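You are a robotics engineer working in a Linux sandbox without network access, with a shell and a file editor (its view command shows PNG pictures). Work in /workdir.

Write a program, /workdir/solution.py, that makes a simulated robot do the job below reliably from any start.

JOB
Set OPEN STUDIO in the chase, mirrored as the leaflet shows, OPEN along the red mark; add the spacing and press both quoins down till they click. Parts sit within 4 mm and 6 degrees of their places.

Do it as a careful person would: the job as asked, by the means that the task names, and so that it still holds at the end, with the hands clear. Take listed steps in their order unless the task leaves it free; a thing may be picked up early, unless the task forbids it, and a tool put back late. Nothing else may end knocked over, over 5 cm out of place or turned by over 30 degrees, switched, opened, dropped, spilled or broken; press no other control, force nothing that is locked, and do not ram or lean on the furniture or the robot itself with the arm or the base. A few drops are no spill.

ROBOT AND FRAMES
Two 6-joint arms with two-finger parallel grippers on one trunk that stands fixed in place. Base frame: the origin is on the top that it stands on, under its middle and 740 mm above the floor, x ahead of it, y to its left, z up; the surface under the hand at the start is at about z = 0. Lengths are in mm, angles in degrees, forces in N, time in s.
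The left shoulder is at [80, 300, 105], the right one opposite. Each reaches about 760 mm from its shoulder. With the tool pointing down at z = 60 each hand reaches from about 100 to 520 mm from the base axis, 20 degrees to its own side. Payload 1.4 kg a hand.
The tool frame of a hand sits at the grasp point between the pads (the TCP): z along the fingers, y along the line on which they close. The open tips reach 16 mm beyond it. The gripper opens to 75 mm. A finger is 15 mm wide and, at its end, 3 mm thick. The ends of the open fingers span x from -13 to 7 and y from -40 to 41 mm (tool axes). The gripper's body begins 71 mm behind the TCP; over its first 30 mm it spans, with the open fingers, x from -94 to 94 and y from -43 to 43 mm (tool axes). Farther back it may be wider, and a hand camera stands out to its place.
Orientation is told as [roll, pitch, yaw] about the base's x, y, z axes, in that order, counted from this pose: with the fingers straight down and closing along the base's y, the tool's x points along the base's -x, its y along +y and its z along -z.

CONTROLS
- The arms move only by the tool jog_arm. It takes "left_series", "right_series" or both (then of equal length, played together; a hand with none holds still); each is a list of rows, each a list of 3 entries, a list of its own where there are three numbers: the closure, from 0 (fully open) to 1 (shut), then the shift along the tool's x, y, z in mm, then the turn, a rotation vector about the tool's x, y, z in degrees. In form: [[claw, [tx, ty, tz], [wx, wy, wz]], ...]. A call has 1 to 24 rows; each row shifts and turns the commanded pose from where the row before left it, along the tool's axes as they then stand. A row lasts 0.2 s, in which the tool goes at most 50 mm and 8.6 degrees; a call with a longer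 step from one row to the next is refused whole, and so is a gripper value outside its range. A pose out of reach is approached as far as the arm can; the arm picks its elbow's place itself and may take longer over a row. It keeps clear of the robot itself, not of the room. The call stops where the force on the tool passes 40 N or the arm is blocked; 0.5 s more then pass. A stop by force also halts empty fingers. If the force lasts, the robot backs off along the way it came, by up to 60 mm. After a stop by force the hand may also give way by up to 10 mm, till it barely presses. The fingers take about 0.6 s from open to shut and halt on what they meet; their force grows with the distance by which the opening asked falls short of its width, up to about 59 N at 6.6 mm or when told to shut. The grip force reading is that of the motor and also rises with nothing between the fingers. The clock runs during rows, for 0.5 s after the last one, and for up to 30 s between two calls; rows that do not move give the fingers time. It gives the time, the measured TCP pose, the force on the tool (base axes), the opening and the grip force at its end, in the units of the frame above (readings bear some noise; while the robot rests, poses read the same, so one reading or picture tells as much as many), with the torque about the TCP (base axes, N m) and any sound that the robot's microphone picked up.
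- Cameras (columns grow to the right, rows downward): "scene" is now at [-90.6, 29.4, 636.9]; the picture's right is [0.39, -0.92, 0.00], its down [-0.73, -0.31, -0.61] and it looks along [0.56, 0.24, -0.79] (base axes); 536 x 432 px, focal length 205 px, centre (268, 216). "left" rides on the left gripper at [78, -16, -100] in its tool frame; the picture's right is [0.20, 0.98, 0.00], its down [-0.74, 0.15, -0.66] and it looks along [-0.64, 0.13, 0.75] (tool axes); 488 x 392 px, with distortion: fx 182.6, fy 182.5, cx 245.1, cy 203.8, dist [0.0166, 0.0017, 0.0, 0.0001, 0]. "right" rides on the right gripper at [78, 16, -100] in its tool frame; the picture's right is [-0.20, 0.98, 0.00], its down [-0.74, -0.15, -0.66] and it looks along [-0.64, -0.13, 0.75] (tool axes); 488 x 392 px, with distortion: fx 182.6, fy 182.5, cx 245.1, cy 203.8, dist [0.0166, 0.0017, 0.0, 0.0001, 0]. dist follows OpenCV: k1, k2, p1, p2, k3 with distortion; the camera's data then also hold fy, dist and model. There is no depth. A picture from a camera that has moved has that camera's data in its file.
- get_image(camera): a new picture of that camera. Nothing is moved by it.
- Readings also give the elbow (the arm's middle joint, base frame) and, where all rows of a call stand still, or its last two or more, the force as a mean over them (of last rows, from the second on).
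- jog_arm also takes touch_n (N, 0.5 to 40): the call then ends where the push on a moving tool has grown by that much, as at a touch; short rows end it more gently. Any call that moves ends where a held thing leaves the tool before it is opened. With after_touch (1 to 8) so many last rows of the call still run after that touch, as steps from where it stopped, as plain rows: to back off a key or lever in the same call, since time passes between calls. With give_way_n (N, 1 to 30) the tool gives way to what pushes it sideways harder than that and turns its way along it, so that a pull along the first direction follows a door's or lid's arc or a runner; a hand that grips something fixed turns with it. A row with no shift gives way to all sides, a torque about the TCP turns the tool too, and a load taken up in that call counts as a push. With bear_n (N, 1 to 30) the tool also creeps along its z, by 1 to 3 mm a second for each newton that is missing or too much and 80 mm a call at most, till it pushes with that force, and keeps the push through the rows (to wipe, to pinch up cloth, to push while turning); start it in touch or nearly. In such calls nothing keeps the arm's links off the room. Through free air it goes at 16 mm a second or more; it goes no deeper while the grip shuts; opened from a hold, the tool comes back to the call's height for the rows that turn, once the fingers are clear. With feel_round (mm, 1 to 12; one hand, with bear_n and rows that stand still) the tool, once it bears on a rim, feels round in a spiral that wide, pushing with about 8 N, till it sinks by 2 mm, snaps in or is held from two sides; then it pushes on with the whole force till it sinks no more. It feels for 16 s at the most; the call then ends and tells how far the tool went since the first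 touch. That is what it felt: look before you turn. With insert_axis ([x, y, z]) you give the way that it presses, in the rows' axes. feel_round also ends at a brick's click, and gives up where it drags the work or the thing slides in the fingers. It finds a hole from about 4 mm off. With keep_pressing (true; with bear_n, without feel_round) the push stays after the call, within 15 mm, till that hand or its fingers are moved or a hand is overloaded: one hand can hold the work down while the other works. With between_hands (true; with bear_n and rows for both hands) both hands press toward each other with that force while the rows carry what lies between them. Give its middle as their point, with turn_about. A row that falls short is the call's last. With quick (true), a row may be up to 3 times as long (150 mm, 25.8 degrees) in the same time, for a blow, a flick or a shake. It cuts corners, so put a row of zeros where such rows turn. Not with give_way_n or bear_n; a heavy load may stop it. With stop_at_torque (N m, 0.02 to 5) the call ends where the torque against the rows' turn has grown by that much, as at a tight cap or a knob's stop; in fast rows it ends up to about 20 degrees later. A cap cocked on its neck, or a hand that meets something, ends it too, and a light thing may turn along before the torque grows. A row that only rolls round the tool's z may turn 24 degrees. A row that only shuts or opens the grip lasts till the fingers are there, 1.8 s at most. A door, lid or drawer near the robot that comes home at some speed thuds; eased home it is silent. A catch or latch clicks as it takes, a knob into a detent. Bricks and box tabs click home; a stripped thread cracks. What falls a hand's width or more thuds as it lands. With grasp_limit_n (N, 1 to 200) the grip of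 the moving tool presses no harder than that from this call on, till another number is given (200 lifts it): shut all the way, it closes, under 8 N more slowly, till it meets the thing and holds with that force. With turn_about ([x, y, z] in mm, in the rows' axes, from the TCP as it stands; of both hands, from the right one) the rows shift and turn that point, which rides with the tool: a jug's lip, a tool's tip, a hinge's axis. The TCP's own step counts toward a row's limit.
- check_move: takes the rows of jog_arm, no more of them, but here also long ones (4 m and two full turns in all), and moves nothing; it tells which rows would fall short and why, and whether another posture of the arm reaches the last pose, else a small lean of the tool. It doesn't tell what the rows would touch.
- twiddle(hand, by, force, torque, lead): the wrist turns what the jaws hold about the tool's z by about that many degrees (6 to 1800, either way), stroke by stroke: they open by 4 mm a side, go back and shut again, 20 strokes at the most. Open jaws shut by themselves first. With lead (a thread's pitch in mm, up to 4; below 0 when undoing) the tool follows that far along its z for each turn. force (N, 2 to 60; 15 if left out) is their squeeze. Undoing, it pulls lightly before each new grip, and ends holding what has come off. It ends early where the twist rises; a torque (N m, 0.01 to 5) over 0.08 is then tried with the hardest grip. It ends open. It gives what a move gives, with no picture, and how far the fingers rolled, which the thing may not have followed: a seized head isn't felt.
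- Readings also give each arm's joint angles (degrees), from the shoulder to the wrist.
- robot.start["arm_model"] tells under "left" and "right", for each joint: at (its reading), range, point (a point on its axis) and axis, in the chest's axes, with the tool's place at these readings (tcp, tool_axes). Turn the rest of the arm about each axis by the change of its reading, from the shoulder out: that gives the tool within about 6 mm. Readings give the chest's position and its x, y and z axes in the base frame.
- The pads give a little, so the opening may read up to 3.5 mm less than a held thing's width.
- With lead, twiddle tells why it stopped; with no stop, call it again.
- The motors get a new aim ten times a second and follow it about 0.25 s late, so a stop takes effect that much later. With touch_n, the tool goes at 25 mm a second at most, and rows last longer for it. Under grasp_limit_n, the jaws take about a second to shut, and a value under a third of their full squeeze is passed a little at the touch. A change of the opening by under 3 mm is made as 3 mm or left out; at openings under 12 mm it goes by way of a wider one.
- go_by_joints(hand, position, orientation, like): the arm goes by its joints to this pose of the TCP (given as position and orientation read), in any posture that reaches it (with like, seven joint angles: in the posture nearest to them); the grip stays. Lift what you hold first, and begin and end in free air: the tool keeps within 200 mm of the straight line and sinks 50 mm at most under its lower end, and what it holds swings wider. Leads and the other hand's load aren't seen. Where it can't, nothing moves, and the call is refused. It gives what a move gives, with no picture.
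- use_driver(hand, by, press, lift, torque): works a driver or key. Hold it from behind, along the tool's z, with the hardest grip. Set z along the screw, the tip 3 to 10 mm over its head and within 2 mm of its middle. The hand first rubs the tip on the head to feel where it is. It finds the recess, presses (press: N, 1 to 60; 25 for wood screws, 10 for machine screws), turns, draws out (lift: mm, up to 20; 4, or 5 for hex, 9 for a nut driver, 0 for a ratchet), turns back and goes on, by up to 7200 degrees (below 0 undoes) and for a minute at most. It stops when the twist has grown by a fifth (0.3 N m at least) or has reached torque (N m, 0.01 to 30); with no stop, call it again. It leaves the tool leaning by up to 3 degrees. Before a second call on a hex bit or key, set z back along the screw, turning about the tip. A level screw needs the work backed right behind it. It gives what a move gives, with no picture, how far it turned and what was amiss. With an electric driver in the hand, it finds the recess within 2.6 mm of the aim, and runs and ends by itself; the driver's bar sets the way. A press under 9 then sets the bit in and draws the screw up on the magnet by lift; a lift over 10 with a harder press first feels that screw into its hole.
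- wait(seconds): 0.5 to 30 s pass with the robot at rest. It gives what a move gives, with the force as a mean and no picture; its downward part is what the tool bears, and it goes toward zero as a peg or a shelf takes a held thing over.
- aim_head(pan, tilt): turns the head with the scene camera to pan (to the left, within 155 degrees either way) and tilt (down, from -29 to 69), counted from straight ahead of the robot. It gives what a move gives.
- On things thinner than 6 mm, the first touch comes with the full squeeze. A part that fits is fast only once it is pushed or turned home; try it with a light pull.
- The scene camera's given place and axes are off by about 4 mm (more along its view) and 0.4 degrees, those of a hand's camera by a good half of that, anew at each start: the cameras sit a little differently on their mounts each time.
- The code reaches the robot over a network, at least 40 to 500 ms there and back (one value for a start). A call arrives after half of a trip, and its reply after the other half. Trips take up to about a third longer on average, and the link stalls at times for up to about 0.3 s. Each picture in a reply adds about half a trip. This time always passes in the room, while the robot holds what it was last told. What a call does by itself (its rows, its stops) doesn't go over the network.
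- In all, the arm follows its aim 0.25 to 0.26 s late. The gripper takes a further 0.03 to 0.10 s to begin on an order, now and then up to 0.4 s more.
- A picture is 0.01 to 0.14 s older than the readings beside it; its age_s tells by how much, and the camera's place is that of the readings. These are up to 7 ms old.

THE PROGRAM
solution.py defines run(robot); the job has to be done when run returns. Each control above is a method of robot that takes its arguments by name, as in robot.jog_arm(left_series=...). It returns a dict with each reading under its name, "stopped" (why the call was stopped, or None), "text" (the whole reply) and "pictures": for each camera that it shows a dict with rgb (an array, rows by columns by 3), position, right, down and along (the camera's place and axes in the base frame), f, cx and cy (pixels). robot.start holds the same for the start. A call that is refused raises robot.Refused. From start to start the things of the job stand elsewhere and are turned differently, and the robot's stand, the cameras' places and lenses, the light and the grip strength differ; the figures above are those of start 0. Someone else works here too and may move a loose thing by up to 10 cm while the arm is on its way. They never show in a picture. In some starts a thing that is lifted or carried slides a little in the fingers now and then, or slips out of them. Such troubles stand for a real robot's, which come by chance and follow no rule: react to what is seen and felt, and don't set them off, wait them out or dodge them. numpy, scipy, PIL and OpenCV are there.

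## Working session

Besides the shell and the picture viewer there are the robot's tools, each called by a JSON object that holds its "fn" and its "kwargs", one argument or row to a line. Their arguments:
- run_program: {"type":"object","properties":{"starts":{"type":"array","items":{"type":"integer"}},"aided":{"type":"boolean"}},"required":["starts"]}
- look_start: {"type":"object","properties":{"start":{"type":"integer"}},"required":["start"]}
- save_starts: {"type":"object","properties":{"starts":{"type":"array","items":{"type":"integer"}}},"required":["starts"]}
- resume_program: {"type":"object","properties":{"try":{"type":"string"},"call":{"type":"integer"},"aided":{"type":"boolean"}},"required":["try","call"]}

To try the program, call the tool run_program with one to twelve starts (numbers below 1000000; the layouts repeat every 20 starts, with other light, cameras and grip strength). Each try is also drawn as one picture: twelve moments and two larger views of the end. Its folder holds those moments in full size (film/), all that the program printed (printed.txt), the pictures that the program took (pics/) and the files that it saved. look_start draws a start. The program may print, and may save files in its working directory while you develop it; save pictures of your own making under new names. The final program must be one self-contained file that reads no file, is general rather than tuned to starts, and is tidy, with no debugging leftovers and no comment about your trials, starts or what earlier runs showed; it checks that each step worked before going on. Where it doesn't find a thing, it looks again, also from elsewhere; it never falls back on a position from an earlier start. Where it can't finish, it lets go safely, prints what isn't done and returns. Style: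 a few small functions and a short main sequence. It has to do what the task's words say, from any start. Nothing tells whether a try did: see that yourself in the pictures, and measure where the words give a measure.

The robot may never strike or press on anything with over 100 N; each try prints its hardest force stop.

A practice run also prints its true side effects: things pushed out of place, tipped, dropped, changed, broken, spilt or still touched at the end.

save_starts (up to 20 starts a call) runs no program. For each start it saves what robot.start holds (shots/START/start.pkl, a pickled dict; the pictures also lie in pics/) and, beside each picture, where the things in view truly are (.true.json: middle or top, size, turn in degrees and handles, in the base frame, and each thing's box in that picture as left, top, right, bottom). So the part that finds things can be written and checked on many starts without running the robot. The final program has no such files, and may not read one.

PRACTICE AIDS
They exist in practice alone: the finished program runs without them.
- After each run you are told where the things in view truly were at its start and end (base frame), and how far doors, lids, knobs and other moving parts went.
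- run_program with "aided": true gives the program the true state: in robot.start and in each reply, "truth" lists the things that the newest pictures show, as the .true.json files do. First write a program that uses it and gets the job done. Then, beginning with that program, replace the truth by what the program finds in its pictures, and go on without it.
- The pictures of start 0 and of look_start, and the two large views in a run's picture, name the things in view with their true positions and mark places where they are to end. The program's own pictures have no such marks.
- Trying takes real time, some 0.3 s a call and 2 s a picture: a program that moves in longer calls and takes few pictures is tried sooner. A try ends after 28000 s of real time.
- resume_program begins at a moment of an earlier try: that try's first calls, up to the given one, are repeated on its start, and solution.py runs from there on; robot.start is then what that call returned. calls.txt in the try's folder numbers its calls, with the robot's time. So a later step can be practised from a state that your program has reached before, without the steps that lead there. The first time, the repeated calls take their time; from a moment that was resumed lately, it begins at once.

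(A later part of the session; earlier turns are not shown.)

{"fn": "run_program", "kwargs": {
  "starts": [67,68,76,78,149,60,62,66,72,73,74,75],
  "aided": false
}}

```text
start 67: the program ran to its end; ended at 1748 s after 1145 calls; force stops 0; side effects: none; picture: runs/028_start67/film.png
truly, at the start (base frame, mm): type chase middle [332.0, 205.0, 17.0], turned -135.0 degrees; blank spacing block middle [487.0, 354.0, 18.0], turned -135.0 degrees; letter o block middle [441.0, 99.0, 21.0], turned 89.0 degrees; letter p block middle [511.0, 303.0, 21.0], turned -36.0 degrees; letter e block middle [355.0, 451.0, 12.0], turned 49.0 degrees; letter n block middle [237.0, -59.0, 21.0], turned -70.0 degrees; blank spacing block middle [510.0, 550.0, 9.0], turned -143.0 degrees; letter s block middle [381.0, 347.0, 21.0], turned -125.0 degrees; letter t block middle [383.0, 39.0, 21.0], turned 165.0 degrees; letter u block middle [655.0, 318.0, 21.0], turned -74.0 degrees; letter d block middle [533.0, 400.0, 21.0], turned -135.0 degrees; letter i block middle [492.0, 257.0, 21.0], turned -135.0 degrees; letter o block middle [453.0, 402.0, 21.0], turned -33.0 degrees; pale wooden reglet middle [209.0, 17.0, 18.0], turned -135.0 degrees; blue furniture bar middle [180.0, 47.0, 18.0], turned -135.0 degrees; long quoin middle [149.0, 77.0, 20.0], turned -135.0 degrees
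truly, at the end (base frame, mm): type chase middle [333.0, 204.0, 17.0], turned -135.0 degrees; blank spacing block middle [311.0, 119.0, 22.0], turned -135.0 degrees; letter o block middle [362.0, 247.0, 25.0], turned -135.0 degrees; letter p block middle [349.0, 157.0, 25.0], turned -135.0 degrees; letter e block middle [367.0, 175.0, 25.0], turned -135.0 degrees; letter n block middle [386.0, 194.0, 25.0], turned 45.0 degrees; blank spacing block middle [404.0, 212.0, 22.0], turned -135.0 degrees; letter s block middle [275.0, 160.0, 25.0], turned -135.0 degrees; letter t block middle [293.0, 178.0, 25.0], turned -135.0 degrees; letter u block middle [312.0, 197.0, 25.0], turned -135.0 degrees; letter d block middle [332.0, 217.0, 25.0], turned -135.0 degrees; letter i block middle [347.0, 232.0, 25.0], turned -135.0 degrees; letter o block middle [329.0, 137.0, 25.0], turned 45.0 degrees; pale wooden reglet middle [339.0, 186.0, 22.0], turned 45.0 degrees; blue furniture bar middle [299.0, 226.0, 22.0], turned 45.0 degrees; long quoin middle [286.0, 239.0, 24.0], turned 46.0 degrees
Setback: the N is missing
The forme is set and locked.

start 68: the program ran to its end; ended at 1921 s after 1331 calls; force stops 0; side effects: none; picture: runs/028_start68/film.png
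truly, at the start (base frame, mm): type chase middle [332.0, 205.0, 17.0], turned -135.0 degrees; blank spacing block middle [477.0, 348.0, 18.0], turned -19.0 degrees; letter o block middle [409.0, 45.0, 21.0], turned -121.0 degrees; letter p block middle [484.0, 238.0, 21.0], turned -147.0 degrees; letter e block middle [388.0, 434.0, 12.0], turned 64.0 degrees; letter n block middle [190.0, -133.0, 17.0], turned -69.0 degrees; blank spacing block middle [384.0, 347.0, 18.0], turned 33.0 degrees; letter s block middle [349.0, 465.0, 12.0], turned -37.0 degrees; letter t block middle [323.0, 28.0, 21.0], turned 77.0 degrees; letter u block middle [579.0, 370.0, 21.0], turned -13.0 degrees; letter d block middle [525.0, 407.0, 21.0], turned 29.0 degrees; letter i block middle [649.0, 297.0, 21.0], turned -165.0 degrees; letter o block middle [525.0, 583.0, 12.0], turned -2.0 degrees; pale wooden reglet middle [229.0, -30.0, 18.0], turned 97.0 degrees; blue furniture bar middle [180.0, 47.0, 18.0], turned -135.0 degrees; long quoin middle [149.0, 77.0, 20.0], turned -135.0 degrees
truly, at the end (base frame, mm): type chase middle [333.0, 205.0, 17.0], turned -135.0 degrees; blank spacing block middle [405.0, 214.0, 22.0], turned 45.0 degrees; letter o block middle [329.0, 137.0, 25.0], turned 45.0 degrees; letter p block middle [349.0, 157.0, 25.0], turned -135.0 degrees; letter e block middle [367.0, 175.0, 25.0], turned -135.0 degrees; letter n block middle [387.0, 195.0, 25.0], turned 45.0 degrees; blank spacing block middle [311.0, 120.0, 22.0], turned -135.0 degrees; letter s block middle [274.0, 161.0, 25.0], turned 45.0 degrees; letter t block middle [293.0, 179.0, 25.0], turned -135.0 degrees; letter u block middle [312.0, 198.0, 25.0], turned -135.0 degrees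; letter d block middle [332.0, 218.0, 25.0], turned -135.0 degrees; letter i block middle [346.0, 233.0, 25.0], turned -135.0 degrees; letter o block middle [362.0, 248.0, 25.0], turned 45.0 degrees; pale wooden reglet middle [339.0, 186.0, 22.0], turned -135.0 degrees; blue furniture bar middle [298.0, 227.0, 22.0], turned 45.0 degrees; long quoin middle [286.0, 240.0, 24.0], turned 45.0 degrees
Setback: the P is not where it was
Setback: the arm was stopped: stopped in row 10 (left hand): the held thing left the tool; the commanded pose is now the measured one
The forme is set and locked.

start 76: the program ran to its end; ended at 1691 s after 1599 calls; force stops 0; side effects: none; picture: runs/028_start76/film.png
truly, at the start (base frame, mm): type chase middle [306.0, 260.0, 17.0], turned 125.0 degrees; blank spacing block middle [459.0, 375.0, 18.0], turned 6.0 degrees; letter o block middle [418.0, 132.0, 21.0], turned 108.0 degrees; letter p block middle [629.0, 391.0, 16.0], turned 70.0 degrees; letter e block middle [500.0, 414.0, 21.0], turned 33.0 degrees; letter n block middle [260.0, -50.0, 21.0], turned -122.0 degrees; blank spacing block middle [540.0, 465.0, 15.0], turned -169.0 degrees; letter s block middle [441.0, 308.0, 21.0], turned -135.0 degrees; letter t block middle [363.0, 48.0, 21.0], turned -180.0 degrees; letter u block middle [564.0, 325.0, 21.0], turned 11.0 degrees; letter d block middle [341.0, 468.0, 12.0], turned -3.0 degrees; letter i block middle [492.0, 257.0, 21.0], turned -135.0 degrees; letter o block middle [401.0, 431.0, 16.0], turned 126.0 degrees; pale wooden reglet middle [163.0, -52.0, 18.0], turned -118.0 degrees; blue furniture bar middle [180.0, 47.0, 18.0], turned -135.0 degrees; long quoin middle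 [149.0, 77.0, 20.0], turned -135.0 degrees
truly, at the end (base frame, mm): type chase middle [306.0, 259.0, 17.0], turned 125.0 degrees; blank spacing block middle [226.0, 296.0, 22.0], turned -55.0 degrees; letter o block middle [343.0, 224.0, 25.0], turned 125.0 degrees; letter p block middle [256.0, 252.0, 25.0], turned 125.0 degrees; letter e block middle [271.0, 231.0, 25.0], turned 125.0 degrees; letter n block middle [287.0, 208.0, 25.0], turned -55.0 degrees; blank spacing block middle [302.0, 187.0, 22.0], turned 124.0 degrees; letter s block middle [273.0, 324.0, 25.0], turned 125.0 degrees; letter t block middle [287.0, 303.0, 25.0], turned 125.0 degrees; letter u block middle [303.0, 281.0, 25.0], turned 125.0 degrees; letter d block middle [319.0, 258.0, 25.0], turned 125.0 degrees; letter i block middle [331.0, 241.0, 25.0], turned 125.0 degrees; letter o block middle [240.0, 275.0, 25.0], turned 125.0 degrees; pale wooden reglet middle [286.0, 256.0, 22.0], turned -55.0 degrees; blue furniture bar middle [334.0, 289.0, 22.0], turned -55.0 degrees; long quoin middle [348.0, 299.0, 24.0], turned -55.0 degrees
Setback: the fingers missed the blank
The forme is set and locked.

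start 78: the program ran to its end; ended at 1878 s after 1301 calls; force stops 0; side effects: none; picture: runs/028_start78/film.png
truly, at the start (base frame, mm): type chase middle [332.0, 205.0, 17.0], turned -135.0 degrees; blank spacing block middle [487.0, 354.0, 18.0], turned -135.0 degrees; letter o block middle [359.0, 73.0, 21.0], turned -30.0 degrees; letter p block middle [628.0, 379.0, 18.0], turned 83.0 degrees; letter e block middle [391.0, 337.0, 21.0], turned -38.0 degrees; letter n block middle [244.0, -53.0, 21.0], turned -109.0 degrees; blank spacing block middle [495.0, 429.0, 18.0], turned -163.0 degrees; letter s block middle [441.0, 308.0, 21.0], turned -135.0 degrees; letter t block middle [441.0, 84.0, 21.0], turned 118.0 degrees; letter u block middle [579.0, 320.0, 21.0], turned -44.0 degrees; letter d block middle [508.0, 499.0, 18.0], turned 79.0 degrees; letter i block middle [646.0, 308.0, 21.0], turned 87.0 degrees; letter o block middle [358.0, 471.0, 12.0], turned 86.0 degrees; pale wooden reglet middle [227.0, -164.0, 9.0], turned -11.0 degrees; blue furniture bar middle [180.0, 47.0, 18.0], turned -135.0 degrees; long quoin middle [149.0, 77.0, 20.0], turned -135.0 degrees
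truly, at the end (base frame, mm): type chase middle [332.0, 204.0, 17.0], turned -135.0 degrees; blank spacing block middle [311.0, 119.0, 22.0], turned -135.0 degrees; letter o block middle [362.0, 248.0, 25.0], turned 45.0 degrees; letter p block middle [349.0, 157.0, 25.0], turned -135.0 degrees; letter e block middle [367.0, 175.0, 25.0], turned -135.0 degrees; letter n block middle [386.0, 195.0, 25.0], turned 45.0 degrees; blank spacing block middle [404.0, 212.0, 22.0], turned -135.0 degrees; letter s block middle [275.0, 160.0, 25.0], turned -135.0 degrees; letter t block middle [293.0, 178.0, 25.0], turned -135.0 degrees; letter u block middle [312.0, 198.0, 25.0], turned -135.0 degrees; letter d block middle [332.0, 218.0, 25.0], turned -135.0 degrees; letter i block middle [346.0, 232.0, 25.0], turned 45.0 degrees; letter o block middle [329.0, 137.0, 25.0], turned 45.0 degrees; pale wooden reglet middle [339.0, 186.0, 22.0], turned 45.0 degrees; blue furniture bar middle [298.0, 226.0, 22.0], turned 45.0 degrees; long quoin middle [286.0, 239.0, 24.0], turned 45.0 degrees
Setback: the I is missing
Setback: the O is not where it was
The forme is set and locked.

start 149: the program ran to its end; ended at 1594 s after 1868 calls; force stops 0; side effects: none; picture: runs/028_start149/film.png
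truly, at the start (base frame, mm): type chase middle [272.0, 274.0, 17.0], turned 47.0 degrees; blank spacing block middle [358.0, 432.0, 9.0], turned 170.0 degrees; letter o block middle [410.0, 47.0, 21.0], turned 158.0 degrees; letter p block middle [564.0, 355.0, 21.0], turned 78.0 degrees; letter e block middle [390.0, 359.0, 21.0], turned -135.0 degrees; letter n block middle [187.0, -128.0, 17.0], turned 4.0 degrees; blank spacing block middle [465.0, 355.0, 18.0], turned -6.0 degrees; letter s block middle [516.0, 404.0, 21.0], turned -20.0 degrees; letter t block middle [299.0, -54.0, 21.0], turned 133.0 degrees; letter u block middle [523.0, 306.0, 21.0], turned -85.0 degrees; letter d block middle [464.0, 455.0, 21.0], turned -169.0 degrees; letter i block middle [601.0, 281.0, 21.0], turned 97.0 degrees; letter o block middle [436.0, 405.0, 21.0], turned -135.0 degrees; pale wooden reglet middle [151.0, -48.0, 18.0], turned 34.0 degrees; blue furniture bar middle [180.0, 47.0, 18.0], turned -135.0 degrees; long quoin middle [149.0, 77.0, 20.0], turned -135.0 degrees
truly, at the end (base frame, mm): type chase middle [272.0, 275.0, 17.0], turned 47.0 degrees; blank spacing block middle [290.0, 361.0, 22.0], turned -133.0 degrees; letter o block middle [244.0, 231.0, 25.0], turned -133.0 degrees; letter p block middle [254.0, 322.0, 25.0], turned 47.0 degrees; letter e block middle [236.0, 303.0, 25.0], turned 47.0 degrees; letter n block middle [218.0, 283.0, 25.0], turned -133.0 degrees; blank spacing block middle [200.0, 264.0, 22.0], turned 47.0 degrees; letter s block middle [328.0, 321.0, 25.0], turned 47.0 degrees; letter t block middle [310.0, 302.0, 25.0], turned 47.0 degrees; letter u block middle [292.0, 283.0, 25.0], turned 47.0 degrees; letter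 d block middle [273.0, 262.0, 25.0], turned 47.0 degrees; letter i block middle [259.0, 246.0, 25.0], turned 47.0 degrees; letter o block middle [273.0, 343.0, 25.0], turned -133.0 degrees; pale wooden reglet middle [264.0, 293.0, 22.0], turned -133.0 degrees; blue furniture bar middle [306.0, 254.0, 22.0], turned -133.0 degrees; long quoin middle [320.0, 242.0, 24.0], turned 47.0 degrees
Setback: the fingers missed the N
The forme is set and locked.

start 60: the program ran to its end; ended at 1907 s after 1385 calls; force stops 0; side effects: none; picture: runs/028_start60/film.png
truly, at the start (base frame, mm): type chase middle [297.0, 209.0, 17.0], turned -134.0 degrees; blank spacing block middle [329.0, 400.0, 9.0], turned 88.0 degrees; letter o block middle [394.0, 97.0, 21.0], turned 67.0 degrees; letter p block middle [628.0, 394.0, 14.0], turned 37.0 degrees; letter e block middle [390.0, 359.0, 21.0], turned -135.0 degrees; letter n block middle [228.0, -40.0, 21.0], turned 83.0 degrees; blank spacing block middle [339.0, 476.0, 9.0], turned 39.0 degrees; letter s block middle [470.0, 343.0, 21.0], turned 164.0 degrees; letter t block middle [335.0, 69.0, 21.0], turned 87.0 degrees; letter u block middle [526.0, 307.0, 21.0], turned 90.0 degrees; letter d block middle [524.0, 443.0, 21.0], turned 85.0 degrees; letter i block middle [650.0, 266.0, 19.0], turned -137.0 degrees; letter o block middle [412.0, 414.0, 21.0], turned 63.0 degrees; pale wooden reglet middle [209.0, 17.0, 18.0], turned -135.0 degrees; blue furniture bar middle [180.0, 47.0, 18.0], turned -135.0 degrees; long quoin middle [149.0, 77.0, 20.0], turned -135.0 degrees
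truly, at the end (base frame, mm): type chase middle [298.0, 208.0, 17.0], turned -134.0 degrees; blank spacing block middle [278.0, 123.0, 22.0], turned 46.0 degrees; letter o block middle [295.0, 141.0, 25.0], turned -134.0 degrees; letter p block middle [315.0, 162.0, 25.0], turned -134.0 degrees; letter e block middle [333.0, 180.0, 25.0], turned -134.0 degrees; letter n block middle [352.0, 200.0, 25.0], turned -134.0 degrees; blank spacing block middle [370.0, 219.0, 22.0], turned 46.0 degrees; letter s block middle [241.0, 163.0, 25.0], turned -134.0 degrees; letter t block middle [258.0, 182.0, 25.0], turned -134.0 degrees; letter u block middle [277.0, 201.0, 25.0], turned -134.0 degrees; letter d block middle [297.0, 222.0, 25.0], turned -134.0 degrees; letter i block middle [311.0, 236.0, 25.0], turned -134.0 degrees; letter o block middle [326.0, 252.0, 25.0], turned 46.0 degrees; pale wooden reglet middle [305.0, 190.0, 22.0], turned 46.0 degrees; blue furniture bar middle [263.0, 230.0, 22.0], turned 46.0 degrees; long quoin middle [250.0, 242.0, 24.0], turned 46.0 degrees
Setback: the blank is not where it was
The forme is set and locked.

start 62: the program ran to its end; ended at 2833 s after 1758 calls; force stops 0; side effects: none; picture: runs/028_start62/film.png
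truly, at the start (base frame, mm): type chase middle [332.0, 205.0, 17.0], turned -135.0 degrees; blank spacing block middle [331.0, 444.0, 9.0], turned -79.0 degrees; letter o block middle [549.0, 231.0, 21.0], turned 30.0 degrees; letter p block middle [598.0, 369.0, 21.0], turned 41.0 degrees; letter e block middle [390.0, 390.0, 21.0], turned -47.0 degrees; letter n block middle [206.0, -65.0, 21.0], turned -135.0 degrees; blank spacing block middle [451.0, 437.0, 18.0], turned -146.0 degrees; letter s block middle [441.0, 308.0, 21.0], turned -135.0 degrees; letter t block middle [238.0, -22.0, 21.0], turned -120.0 degrees; letter u block middle [668.0, 315.0, 21.0], turned 13.0 degrees; letter i block middle [553.0, 363.0, 21.0], turned -137.0 degrees; letter o block middle [480.0, 350.0, 21.0], turned -131.0 degrees; pale wooden reglet middle [151.0, -114.0, 6.0], turned 148.0 degrees; blue furniture bar middle [180.0, 47.0, 18.0], turned -135.0 degrees; long quoin middle [176.0, 98.0, 17.0], turned -125.0 degrees; short quoin middle [138.0, 166.0, 13.0], turned 88.0 degrees
truly, at the end (base frame, mm): type chase middle [332.0, 205.0, 17.0], turned -135.0 degrees; blank spacing block middle [311.0, 119.0, 22.0], turned 45.0 degrees; letter o block middle [362.0, 247.0, 25.0], turned 45.0 degrees; letter p block middle [349.0, 157.0, 25.0], turned -135.0 degrees; letter e block middle [367.0, 176.0, 25.0], turned -135.0 degrees; letter n block middle [387.0, 195.0, 25.0], turned -135.0 degrees; blank spacing block middle [405.0, 214.0, 22.0], turned -135.0 degrees; letter s block middle [274.0, 161.0, 25.0], turned -135.0 degrees; letter t block middle [293.0, 178.0, 25.0], turned -135.0 degrees; letter u block middle [312.0, 198.0, 25.0], turned -135.0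 degrees; letter d block middle [332.0, 218.0, 25.0], turned -135.0 degrees; letter i block middle [346.0, 232.0, 25.0], turned -135.0 degrees; letter o block middle [329.0, 137.0, 25.0], turned -135.0 degrees; pale wooden reglet middle [339.0, 186.0, 22.0], turned -135.0 degrees; blue furniture bar middle [299.0, 226.0, 22.0], turned -135.0 degrees; long quoin middle [286.0, 239.0, 24.0], turned 45.0 degrees
Setback: the P is missing
Setback: something is in the way
Setback: the D is missing
Setback: the D is missing
Setback: the arm was stopped: stopped in row 3 (left hand): the held thing left the tool; the commanded pose is now the measured one
The forme is set and locked.

start 66: the program ran to its end; ended at 2200 s after 1526 calls; force stops 0; side effects: none; picture: runs/028_start66/film.png
truly, at the start (base frame, mm): type chase middle [332.0, 205.0, 17.0], turned -135.0 degrees; blank spacing block middle [571.0, 458.0, 10.0], turned -170.0 degrees; letter o block middle [342.0, 37.0, 21.0], turned -101.0 degrees; letter p block middle [665.0, 340.0, 18.0], turned -11.0 degrees; letter e block middle [313.0, 437.0, 12.0], turned 47.0 degrees; letter n block middle [192.0, -132.0, 16.0], turned 132.0 degrees; blank spacing block middle [491.0, 470.0, 18.0], turned 137.0 degrees; letter s block middle [441.0, 328.0, 21.0], turned -19.0 degrees; letter t block middle [421.0, 103.0, 21.0], turned 109.0 degrees; letter u block middle [616.0, 401.0, 16.0], turned -163.0 degrees; letter d block middle [482.0, 375.0, 21.0], turned -26.0 degrees; letter i block middle [624.0, 261.0, 21.0], turned 173.0 degrees; letter o block middle [282.0, 485.0, 12.0], turned -50.0 degrees; pale wooden reglet middle [209.0, 17.0, 18.0], turned -135.0 degrees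; blue furniture bar middle [180.0, 47.0, 18.0], turned -135.0 degrees; long quoin middle [149.0, 77.0, 20.0], turned -135.0 degrees
truly, at the end (base frame, mm): type chase middle [333.0, 204.0, 17.0], turned -135.0 degrees; blank spacing block middle [405.0, 212.0, 22.0], turned -135.0 degrees; letter o block middle [362.0, 247.0, 25.0], turned 45.0 degrees; letter p block middle [349.0, 157.0, 25.0], turned -135.0 degrees; letter e block middle [367.0, 175.0, 25.0], turned -135.0 degrees; letter n block middle [387.0, 194.0, 25.0], turned -135.0 degrees; blank spacing block middle [312.0, 119.0, 22.0], turned -135.0 degrees; letter s block middle [275.0, 160.0, 25.0], turned 45.0 degrees; letter t block middle [293.0, 178.0, 25.0], turned -135.0 degrees; letter u block middle [312.0, 197.0, 25.0], turned -135.0 degrees; letter d block middle [332.0, 217.0, 25.0], turned -135.0 degrees; letter i block middle [347.0, 232.0, 25.0], turned -135.0 degrees; letter o block middle [329.0, 137.0, 25.0], turned -135.0 degrees; pale wooden reglet middle [339.0, 186.0, 22.0], turned 45.0 degrees; blue furniture bar middle [299.0, 226.0, 22.0], turned 45.0 degrees; long quoin middle [286.0, 239.0, 24.0], turned 45.0 degrees
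Setback: the I is not where it was put
The forme is set and locked.

start 72: the program ran to its end; ended at 1580 s after 1162 calls; force stops 0; side effects: none; picture: runs/028_start72/film.png
truly, at the start (base frame, mm): type chase middle [332.0, 205.0, 17.0], turned -135.0 degrees; blank spacing block middle [487.0, 354.0, 18.0], turned -135.0 degrees; letter o block middle [405.0, 83.0, 21.0], turned -136.0 degrees; letter p block middle [520.0, 299.0, 21.0], turned -71.0 degrees; letter e block middle [354.0, 388.0, 17.0], turned 18.0 degrees; letter n block middle [270.0, -123.0, 17.0], turned 165.0 degrees; blank spacing block middle [532.0, 475.0, 14.0], turned 10.0 degrees; letter s block middle [446.0, 431.0, 21.0], turned 67.0 degrees; letter t block middle [346.0, -17.0, 21.0], turned -151.0 degrees; letter u block middle [645.0, 313.0, 21.0], turned -124.0 degrees; letter d block middle [533.0, 400.0, 21.0], turned -135.0 degrees; letter i block middle [637.0, 250.0, 18.0], turned 62.0 degrees; letter o block middle [407.0, 361.0, 21.0], turned 146.0 degrees; pale wooden reglet middle [209.0, 17.0, 18.0], turned -135.0 degrees; blue furniture bar middle [180.0, 47.0, 18.0], turned -135.0 degrees; long quoin middle [149.0, 77.0, 20.0], turned -135.0 degrees
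truly, at the end (base frame, mm): type chase middle [332.0, 204.0, 17.0], turned -135.0 degrees; blank spacing block middle [304.0, 126.0, 22.0], turned -135.0 degrees; letter o block middle [405.0, 83.0, 21.0], turned -136.0 degrees; letter p block middle [342.0, 163.0, 25.0], turned -135.0 degrees; letter e block middle [312.0, 433.0, 12.0], turned 119.0 degrees; letter n block middle [377.0, 204.0, 25.0], turned -130.0 degrees; blank spacing block middle [400.0, 221.0, 22.0], turned 44.0 degrees; letter s block middle [446.0, 431.0, 21.0], turned 67.0 degrees; letter t block middle [346.0, -17.0, 21.0], turned -151.0 degrees; letter u block middle [645.0, 312.0, 21.0], turned -124.0 degrees; letter d block middle [533.0, 400.0, 21.0], turned -135.0 degrees; letter i block middle [638.0, 250.0, 18.0], turned 63.0 degrees; letter o block middle [321.0, 144.0, 25.0], turned -135.0 degrees; pale wooden reglet middle [209.0, 17.0, 18.0], turned -135.0 degrees; blue furniture bar middle [180.0, 47.0, 18.0], turned -135.0 degrees; long quoin middle [149.0, 77.0, 20.0], turned -135.0 degrees
Setback: the E is not where it was put
Setback: something is in the way
Setback: something is in the way
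Setback: something is in the way
Setback: something is in the way
Setback: something is in the way
Setback: something is in the way
Setback: something is in the way
Not done: the blank is not in its place; the O is not in its place; the P is not in its place; the E is not in its place; the N is not in its place; the blank is not in its place; the reglet is not in its place; the S is not in its place; the T is not in its place; the U is not in its place; the D is not in its place; the I is not in its place; the O is not in its place; the blue bar is not in its place; the long quoin is not in its place; the short quoin is not in its place

start 73: the program ran to its end; ended at 1693 s after 1710 calls; force stops 0; side effects: none; picture: runs/028_start73/film.png
truly, at the start (base frame, mm): type chase middle [286.0, 228.0, 17.0], turned 121.0 degrees; blank spacing block middle [546.0, 553.0, 9.0], turned -70.0 degrees; letter o block middle [385.0, 15.0, 21.0], turned 34.0 degrees; letter p block middle [623.0, 386.0, 17.0], turned -48.0 degrees; letter e block middle [286.0, 459.0, 12.0], turned 37.0 degrees; letter n block middle [237.0, -112.0, 21.0], turned 62.0 degrees; blank spacing block middle [552.0, 418.0, 18.0], turned -135.0 degrees; letter s block middle [441.0, 308.0, 21.0], turned -135.0 degrees; letter t block middle [304.0, -53.0, 21.0], turned 103.0 degrees; letter u block middle [538.0, 303.0, 21.0], turned -135.0 degrees; letter d block middle [453.0, 409.0, 21.0], turned 70.0 degrees; letter i block middle [667.0, 305.0, 21.0], turned 72.0 degrees; letter o block middle [376.0, 455.0, 12.0], turned -146.0 degrees; pale wooden reglet middle [202.0, -24.0, 18.0], turned 68.0 degrees; blue furniture bar middle [180.0, 47.0, 18.0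], turned -135.0 degrees; long quoin middle [149.0, 77.0, 20.0], turned -135.0 degrees
truly, at the end (base frame, mm): type chase middle [285.0, 228.0, 17.0], turned 121.0 degrees; blank spacing block middle [276.0, 155.0, 22.0], turned -59.0 degrees; letter o block middle [321.0, 188.0, 25.0], turned 121.0 degrees; letter p block middle [235.0, 223.0, 25.0], turned 121.0 degrees; letter e block middle [249.0, 202.0, 25.0], turned 121.0 degrees; letter n block middle [263.0, 178.0, 25.0], turned 121.0 degrees; blank spacing block middle [208.0, 269.0, 22.0], turned 121.0 degrees; letter s block middle [257.0, 295.0, 25.0], turned 121.0 degrees; letter t block middle [270.0, 273.0, 25.0], turned 121.0 degrees; letter u block middle [284.0, 250.0, 25.0], turned 121.0 degrees; letter d block middle [298.0, 225.0, 25.0], turned 121.0 degrees; letter i block middle [309.0, 207.0, 25.0], turned 121.0 degrees; letter o block middle [221.0, 248.0, 25.0], turned 121.0 degrees; pale wooden reglet middle [266.0, 226.0, 22.0], turned 121.0 degrees; blue furniture bar middle [315.0, 255.0, 22.0], turned -59.0 degrees; long quoin middle [331.0, 264.0, 24.0], turned -59.0 degrees
Setback: the blank is not where it was
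The forme is set and locked.

start 74: the program ran to its end; ended at 1964 s after 1286 calls; force stops 0; side effects: none; picture: runs/028_start74/film.png
truly, at the start (base frame, mm): type chase middle [332.0, 205.0, 17.0], turned -135.0 degrees; blank spacing block middle [544.0, 473.0, 14.0], turned -39.0 degrees; letter o block middle [389.0, 82.0, 21.0], turned -178.0 degrees; letter p block middle [637.0, 282.0, 21.0], turned 87.0 degrees; letter e block middle [409.0, 325.0, 21.0], turned 16.0 degrees; letter n block middle [223.0, -16.0, 21.0], turned -68.0 degrees; blank spacing block middle [347.0, 375.0, 14.0], turned 52.0 degrees; letter s block middle [317.0, 429.0, 12.0], turned 155.0 degrees; letter t block middle [315.0, -52.0, 21.0], turned 54.0 degrees; letter u block middle [640.0, 366.0, 17.0], turned 132.0 degrees; letter d block middle [467.0, 352.0, 21.0], turned 46.0 degrees; letter i block middle [605.0, 409.0, 16.0], turned -85.0 degrees; letter o block middle [447.0, 417.0, 21.0], turned 162.0 degrees; pale wooden reglet middle [183.0, 15.0, 18.0], turned 39.0 degrees; blue furniture bar middle [195.0, 161.0, 18.0], turned 139.0 degrees; long quoin middle [149.0, 77.0, 20.0], turned -135.0 degrees
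truly, at the end (base frame, mm): type chase middle [333.0, 205.0, 17.0], turned -135.0 degrees; blank spacing block middle [404.0, 213.0, 22.0], turned 45.0 degrees; letter o block middle [329.0, 137.0, 25.0], turned -135.0 degrees; letter p block middle [349.0, 157.0, 25.0], turned -135.0 degrees; letter e block middle [367.0, 175.0, 25.0], turned -135.0 degrees; letter n block middle [386.0, 195.0, 25.0], turned 45.0 degrees; blank spacing block middle [311.0, 119.0, 22.0], turned 45.0 degrees; letter s block middle [275.0, 160.0, 25.0], turned -135.0 degrees; letter t block middle [293.0, 179.0, 25.0], turned -135.0 degrees; letter u block middle [312.0, 198.0, 25.0], turned -135.0 degrees; letter d block middle [332.0, 218.0, 25.0], turned -135.0 degrees; letter i block middle [346.0, 232.0, 25.0], turned -135.0 degrees; letter o block middle [362.0, 248.0, 25.0], turned -135.0 degrees; pale wooden reglet middle [339.0, 186.0, 22.0], turned -135.0 degrees; blue furniture bar middle [298.0, 227.0, 22.0], turned -135.0 degrees; long quoin middle [286.0, 239.0, 24.0], turned 45.0 degrees
Setback: the O is not where it was
The forme is set and locked.

start 75: the program ran to its end; ended at 1474 s after 1765 calls; force stops 0; side effects: none; picture: runs/028_start75/film.png
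truly, at the start (base frame, mm): type chase middle [287.0, 223.0, 17.0], turned 144.0 degrees; blank spacing block middle [487.0, 354.0, 18.0], turned -135.0 degrees; letter o block middle [424.0, 93.0, 21.0], turned 34.0 degrees; letter p block middle [682.0, 328.0, 17.0], turned 161.0 degrees; letter e block middle [370.0, 370.0, 21.0], turned -74.0 degrees; letter n block middle [128.0, -68.0, 16.0], turned -47.0 degrees; blank spacing block middle [308.0, 498.0, 9.0], turned 107.0 degrees; letter s block middle [430.0, 328.0, 21.0], turned 131.0 degrees; letter t block middle [378.0, 32.0, 21.0], turned -7.0 degrees; letter u block middle [595.0, 272.0, 21.0], turned 176.0 degrees; letter d block middle [520.0, 432.0, 21.0], turned 162.0 degrees; letter i block middle [542.0, 363.0, 21.0], turned -51.0 degrees; letter o block middle [315.0, 412.0, 12.0], turned 36.0 degrees; pale wooden reglet middle [209.0, 17.0, 18.0], turned -135.0 degrees; blue furniture bar middle [180.0, 47.0, 18.0], turned -135.0 degrees; long quoin middle [167.0, 83.0, 17.0], turned -137.0 degrees
truly, at the end (base frame, mm): type chase middle [287.0, 224.0, 17.0], turned 144.0 degrees; blank spacing block middle [306.0, 154.0, 22.0], turned 144.0 degrees; letter o block middle [333.0, 202.0, 25.0], turned -36.0 degrees; letter p block middle [242.0, 200.0, 25.0], turned 144.0 degrees; letter e block middle [263.0, 185.0, 25.0], turned 144.0 degrees; letter n block middle [286.0, 169.0, 25.0], turned 144.0 degrees; blank spacing block middle [199.0, 231.0, 22.0], turned 144.0 degrees; letter s block middle [234.0, 274.0, 25.0], turned 144.0 degrees; letter t block middle [255.0, 259.0, 25.0], turned 144.0 degrees; letter u block middle [276.0, 243.0, 25.0], turned 144.0 degrees; letter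 d block middle [299.0, 226.0, 25.0], turned 144.0 degrees; letter i block middle [316.0, 214.0, 25.0], turned -36.0 degrees; letter o block middle [219.0, 217.0, 25.0], turned -36.0 degrees; pale wooden reglet middle [269.0, 214.0, 22.0], turned -36.0 degrees; blue furniture bar middle [303.0, 261.0, 22.0], turned -36.0 degrees; long quoin middle [314.0, 275.0, 24.0], turned -36.0 degrees
Setback: the fingers missed the N
The forme is set and locked.
```

```bash
cd /workdir; grep -l BUG runs/028*/log.txt; awk '/SET 2/{f=1} f' runs/028_start72/log.txt | grep -v "move calls" | cut -c1-200 | head -75; echo == 66;  grep -v "move calls" runs/028_start66/log.txt | grep -B12 -A12 "PRINT Setback" | cut -c1-190
```

```text
[273 c183 r871] SET 2 P refusals 0
[273 c184 r873]   pick P [524.5 292.5  20.5] y-71 t0 s0.88 cost 2.0 spare 12 lean 10 pad [ 0.   0.  -1.2]
[291 c198 r888]   held 41.2/42 seen [-1.3  0.3 -0. ] s0.89
[296 c204 r897]   stop 0 after 0.0 slid [ 1.   0.1 -0.1] s0.71
[314 c219 r921]   offset [ 0.3 -7.7  0.9] s0.86
[314 c219 r921] SET 3 E refusals 0
[314 c220 r922]   pick E [358.5 381.2  17.1] y19 t14 s0.86 cost 2.4 spare 12 lean 14 pad [0. 0. 5.]
[326 c228 r931]   held 41.2/42 seen [0.1 1.3 0.3] s0.70
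[335 c237 r945]   stop 0 after 0.0 slid [-0.5 -0.1  0.2] s0.78
[347 c246 r962]   offset [ 0.1 -8.2 -0. ] s0.85
[347 c246 r962] SET 4 N refusals 0
[347 c247 r963]   pick N [ 273.7 -130.5   18.5] y-15 t14 s0.82 cost 4.4 spare 17 lean 27 pad [0. 0. 5.]
[367 c261 r980]   held 41.6/42 seen [1.6 0.3 0.4] s0.70
[373 c267 r991]     chase [ 2.1 -0.1 -0.1  0.   0.   0.3] [335.3 197.8   9.9] y-135.0 t0.3
[373 c268 r992]   stop 1 after 0.0 slid [ 2.8 -1.5  0. ] s0.19
[393 c285 r1034]     chase [ 2.   0.7 -0.1  0.   0.  -0.4] [334.3 195.9   9.8] y-135.4 t0.3
[393 c285 r1034]   offset [ 1.1 -9.7 -0.4] s0.66
[393 c285 r1034] SET 5 blank refusals 0
[393 c286 r1035]   pick blank [537.  469.6  16.9] y10 t19 s0.65 cost 7.4 spare 22 lean 27 pad [0. 0. 5.]
[408 c295 r1048]   held 18.9/20 seen [-0.2  0.7  0.1] s0.72
[413 c299 r1055]   pick blank [536.8 470.3  16.9] y10 t19 s0.72 cost 3.0 spare 12 lean 29 pad [6. 0. 5.]
[434 c313 r1071]   held 41.4/42 seen [-1.7 -1.9 -0.9] s0.74
[441 c323 r1082]   stop 1 after 0.0 slid [ 1.6 -0.  -0. ] s0.54
[458 c337 r1113]     chase [ 1.8  0.7 -0.1  0.   0.   0.6] [333.5 195.1   9.7] y-135.9 t0.4
[464 c342 r1117]     chase [-3.1 -1.2  0.  -0.   0.   0.7] [334.9 198.1   9.7] y-135.2 t0.4
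[464 c342 r1117]     NOT THERE E [363.5 174.8  26. ] y-135 t0 s0.85 seen E [362.9 176.6  26. ] y-135 t0 s0.23 exp 137
[474 c347 r1125]     NOT THERE E [364.7 174.4  26. ] y-136 t0 s0.85 seen E [361.8 173.   26. ] y-130 t0 s0.24 exp 157
[478 c350 r1129]     NOT THERE E [365.5 176.1  26. ] y-135 t0 s0.85 seen E [363.  175.4  26. ] y-134 t0 s0.31 exp 152
[478 c350 r1129] PRINT Setback: the E is not where it was put
[522 c386 r1167] stock views [355, 358, 361, 364, 368, 371, 374, 377, 380, 383, 386]
[528 c389 r1183] candidates short quoin 0.86; E 0.76
[547 c397 r1200]   study short quoin [122.1 102.8  19.6] y45 t0 s0.86 -> short quoin [122.7 102.4  19.8] y45 t0 s0.86
[561 c405 r1230]   study E [361.2 173.9  26.3] y-159 t90 s0.76 -> E [360.9 173.7  26.2] y-54 t90 s0.71
[561 c405 r1230] stock missing {}
[561 c405 r1230] SET 3 E refusals 0
[561 c406 r1246]   pick E [360.9 173.7  26.2] y-54 t90 s0.71 cost 21.5 spare 12 lean 10 pad [-8.   0.  -1.2]
[587 c414 r1255]   held 40.9/42 seen [0.  0.3 1.6] s0.73
[593 c420 r1265]   stop 155 after 19.1 slid [-1.6 -0.   0. ] s0.12
[603 c428 r1282]   pick E [368. 522.  12.] y180 t90 s0.00 cost 14.7 spare 12 lean 50 pad [0. 0. 5.]
[612 c432 r1286]     NOT THERE E [368. 522.  12.] y180 t90 s0.00 seen E [363.7 522.2  11.9] y-44 t90 s0.31 exp 165
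[632 c446 r1302]   held 41.2/42 seen [ 0.   1.7 -3.4] s0.80
[641 c455 r1314]   stop 17 after 9.8 slid [-1.5 -0.   0. ] s0.23
[667 c475 r1349]   study E [308.  430.   11.5] y-60 t0 s0.00 -> E [310.6 429.3  11.4] y-60 t180 s0.85
[667 c476 r1362]   pick E [310.6 429.3  11.4] y-60 t180 s0.85 cost 28.1 spare 12 lean 40 pad [ 0.  17.  -1.2]
[694 c485 r1372]   held 23.3/24 seen [-0.5  2.6  0. ] s0.76
[703 c494 r1386]   stop 23 after 23.2 slid [-1.5 -0.   0.4] s0.79
[714 c503 r1404]   pick E [308. 430.  21.] y60 t90 s0.00 cost 18.4 spare 12 lean 0 pad [ 0.   0.  -1.2]
[736 c515 r1417]   held 23.1/24 seen [-1.2  0.   4.5] s0.87
[745 c522 r1431]   stop 31 after 18.3 slid [-0.2 -0.   0.3] s0.44
[761 c535 r1456]   pick E [308. 430.  21.] y-140 t90 s0.00 cost 13.4 spare 12 lean 40 pad [0. 0. 5.]
[780 c547 r1467]   held 23.1/24 seen [0.2 0.  0.7] s0.69
[787 c554 r1477]   stop 100 after 9.8 slid [-0.4  0.   0. ] s0.18
[814 c574 r1511]   study E [368.  522.   11.5] y160 t0 s0.00 -> E [370.9 525.2  11.3] y-20 t0 s0.81
[814 c575 r1521]   pick E [370.9 525.2  11.3] y-20 t0 s0.81 cost 10.2 spare 12 lean 0 pad [-8.   0.  -1.2]
[844 c589 r1535]   held 41.2/42 seen [ 1.2 -0.9 -0. ] s0.86
[852 c596 r1547]   stop 8 after 9.8 slid [-0.  -0.  -0.1] s0.73
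[864 c605 r1558]   pick E [308.  430.   11.5] y120 t0 s0.00 cost 5.3 spare 12 lean 10 pad [8. 0. 5.]
[882 c616 r1571]   held 40.9/42 seen [-1.3 -0.6 -0. ] s0.84
[889 c622 r1580]   stop 0 after 0.0 slid [ 0.9 -1.9 -0.2] s0.69
[915 c641 r1608] PRINT Setback: something is in the way
[972 c691 r1655] stock views [649, 652, 655, 658, 661, 664, 667, 670, 673, 676, 679, 682, 685, 688, 691]
[972 c691 r1655]     chase [-3.2 -1.2  0.  -0.  -0.   0.4] [336.2 199.1   9.7] y-135.2 t0.4
[979 c694 r1663]     chase [ 2.8  0.3 -0.  -0.  -0.  -0.3] [334.5 197.    9.7] y-135.5 t0.4
[979 c694 r1663] stock missing {}
[979 c694 r1663] SET 3 E refusals 0
[979 c695 r1665]   pick E [308.8 428.2  11.1] y120 t0 s0.81 cost 4.9 spare 12 lean 10 pad [8. 0. 5.]
[1000 c710 r1680]   held 40.9/42 seen [ 1.4 -0.4 -0. ] s0.85
[1007 c716 r1690]   stop 0 after 0.0 slid [ 1.2 -4.9 -0.4] s0.68
[1031 c733 r1716] PRINT Setback: something is in the way
[1093 c783 r1770] stock views [740, 743, 746, 749, 752, 756, 759, 762, 765, 768, 771, 774, 780, 783]
[1098 c787 r1776] stock missing {}
[1098 c787 r1776] SET 3 E refusals 0
[1098 c788 r1778]   pick E [309.7 427.9  10.9] y120 t0 s0.80 cost 4.9 spare 12 lean 10 pad [8. 0. 5.]
[1119 c803 r1793]   held 40.9/42 seen [ 1.2 -0.1  0. ] s0.85
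[1126 c810 r1801]   stop 0 after 0.0 slid [ 3.3 -1.8 -0.3] s0.67
== 66
[1234 c834 r1949] SET 11 I refusals 8
[1234 c835 r1960]   pick I [628.8 255.9  20.5] y-7 t0 s0.80 cost 7.0 spare 12 lean 40 pad [5. 0. 5.]
[1256 c846 r1972]   held 40.8/42 seen [-0.2  1.4  0. ] s0.65
[1262 c851 r1981]     chase [ 4.1  1.3 -0.1 -0.  -0.  -0.7] [332.7 196.5   9.1] y-135.7 t0.1
[1262 c852 r1981]   stop 1 after 0.0 slid [ 1.  -8.9 -9.3] s0.59
[1278 c864 r2006]     chase [ 2.3  0.9 -0.1 -0.   0.   1.2] [331.8 194.3   9. ] y-134.5 t0.1
[1278 c864 r2007]   offset [-8.7 -8.7  0.2] s0.59
[1278 c864 r2007]   push 11 0 [-8.7 -8.7  0.2]
[1300 c878 r2025]     chase [-6.2 -2.1  0.   0.  -0.  -0.5] [334.6 200.1   9. ] y-135.0 t0.1
[1300 c878 r2025]     NOT THERE I [342.2 234.2  25.2] y45 t0 s0.59 seen I [342.1 234.5  25.2] y44 t0 s0.10 exp 91
[1303 c881 r2028]     NOT THERE I [342.9 235.5  25.2] y45 t0 s0.59 seen I [342.5 231.7  25.2] y44 t0 s0.35 exp 127
[1307 c884 r2031]     NOT THERE I [342.4 234.4  25.2] y45 t0 s0.59 seen I [342.2 229.7  25.2] y45 t0 s0.29 exp 122
[1307 c884 r2031] PRINT Setback: the I is not where it was put
[1352 c921 r2072] stock views [889, 892, 895, 898, 903, 906, 909, 912, 915, 918, 921]
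[1358 c924 r2082] candidates I 0.77
[1376 c934 r2106]   study I [358.2 253.8  20.2] y37 t90 s0.77 -> I [358.5 253.5  20.1] y-124 t90 s0.68
[1376 c934 r2106] stock missing {}
[1376 c934 r2106] SET 11 I refusals 8
[1376 c935 r2123]   pick I [358.5 253.5  20.1] y-124 t90 s0.68 cost 19.4 spare 12 lean 0 pad [2.5 0.  0. ]
[1399 c939 r2128]     NOT THERE I [358.5 253.5  20.1] y-124 t90 s0.68 seen I [359.7 254.1  20.1] y-115 t90 s0.42 exp 120
[1402 c943 r2131]     NOT THERE I [358.5 253.5  20.1] y-124 t90 s0.68 seen I [359.9 254.3  20.1] y-106 t90 s0.44 exp 101
[1418 c953 r2144]   held 22.2/23 seen [-0.   0.2 -0.6] s0.68
[1425 c959 r2153]   stop 92 after 16.0 slid [-4.6 -1.6  9.5] s0.51
[1440 c971 r2181]   pick I [308.  430.    6.5] y-20 t90 s0.00 cost 11.7 spare 12 lean 50 pad [5. 0. 5.]
[1461 c980 r2192]   held 40.8/42 seen [-0.   3.7  5.6] s0.63
```

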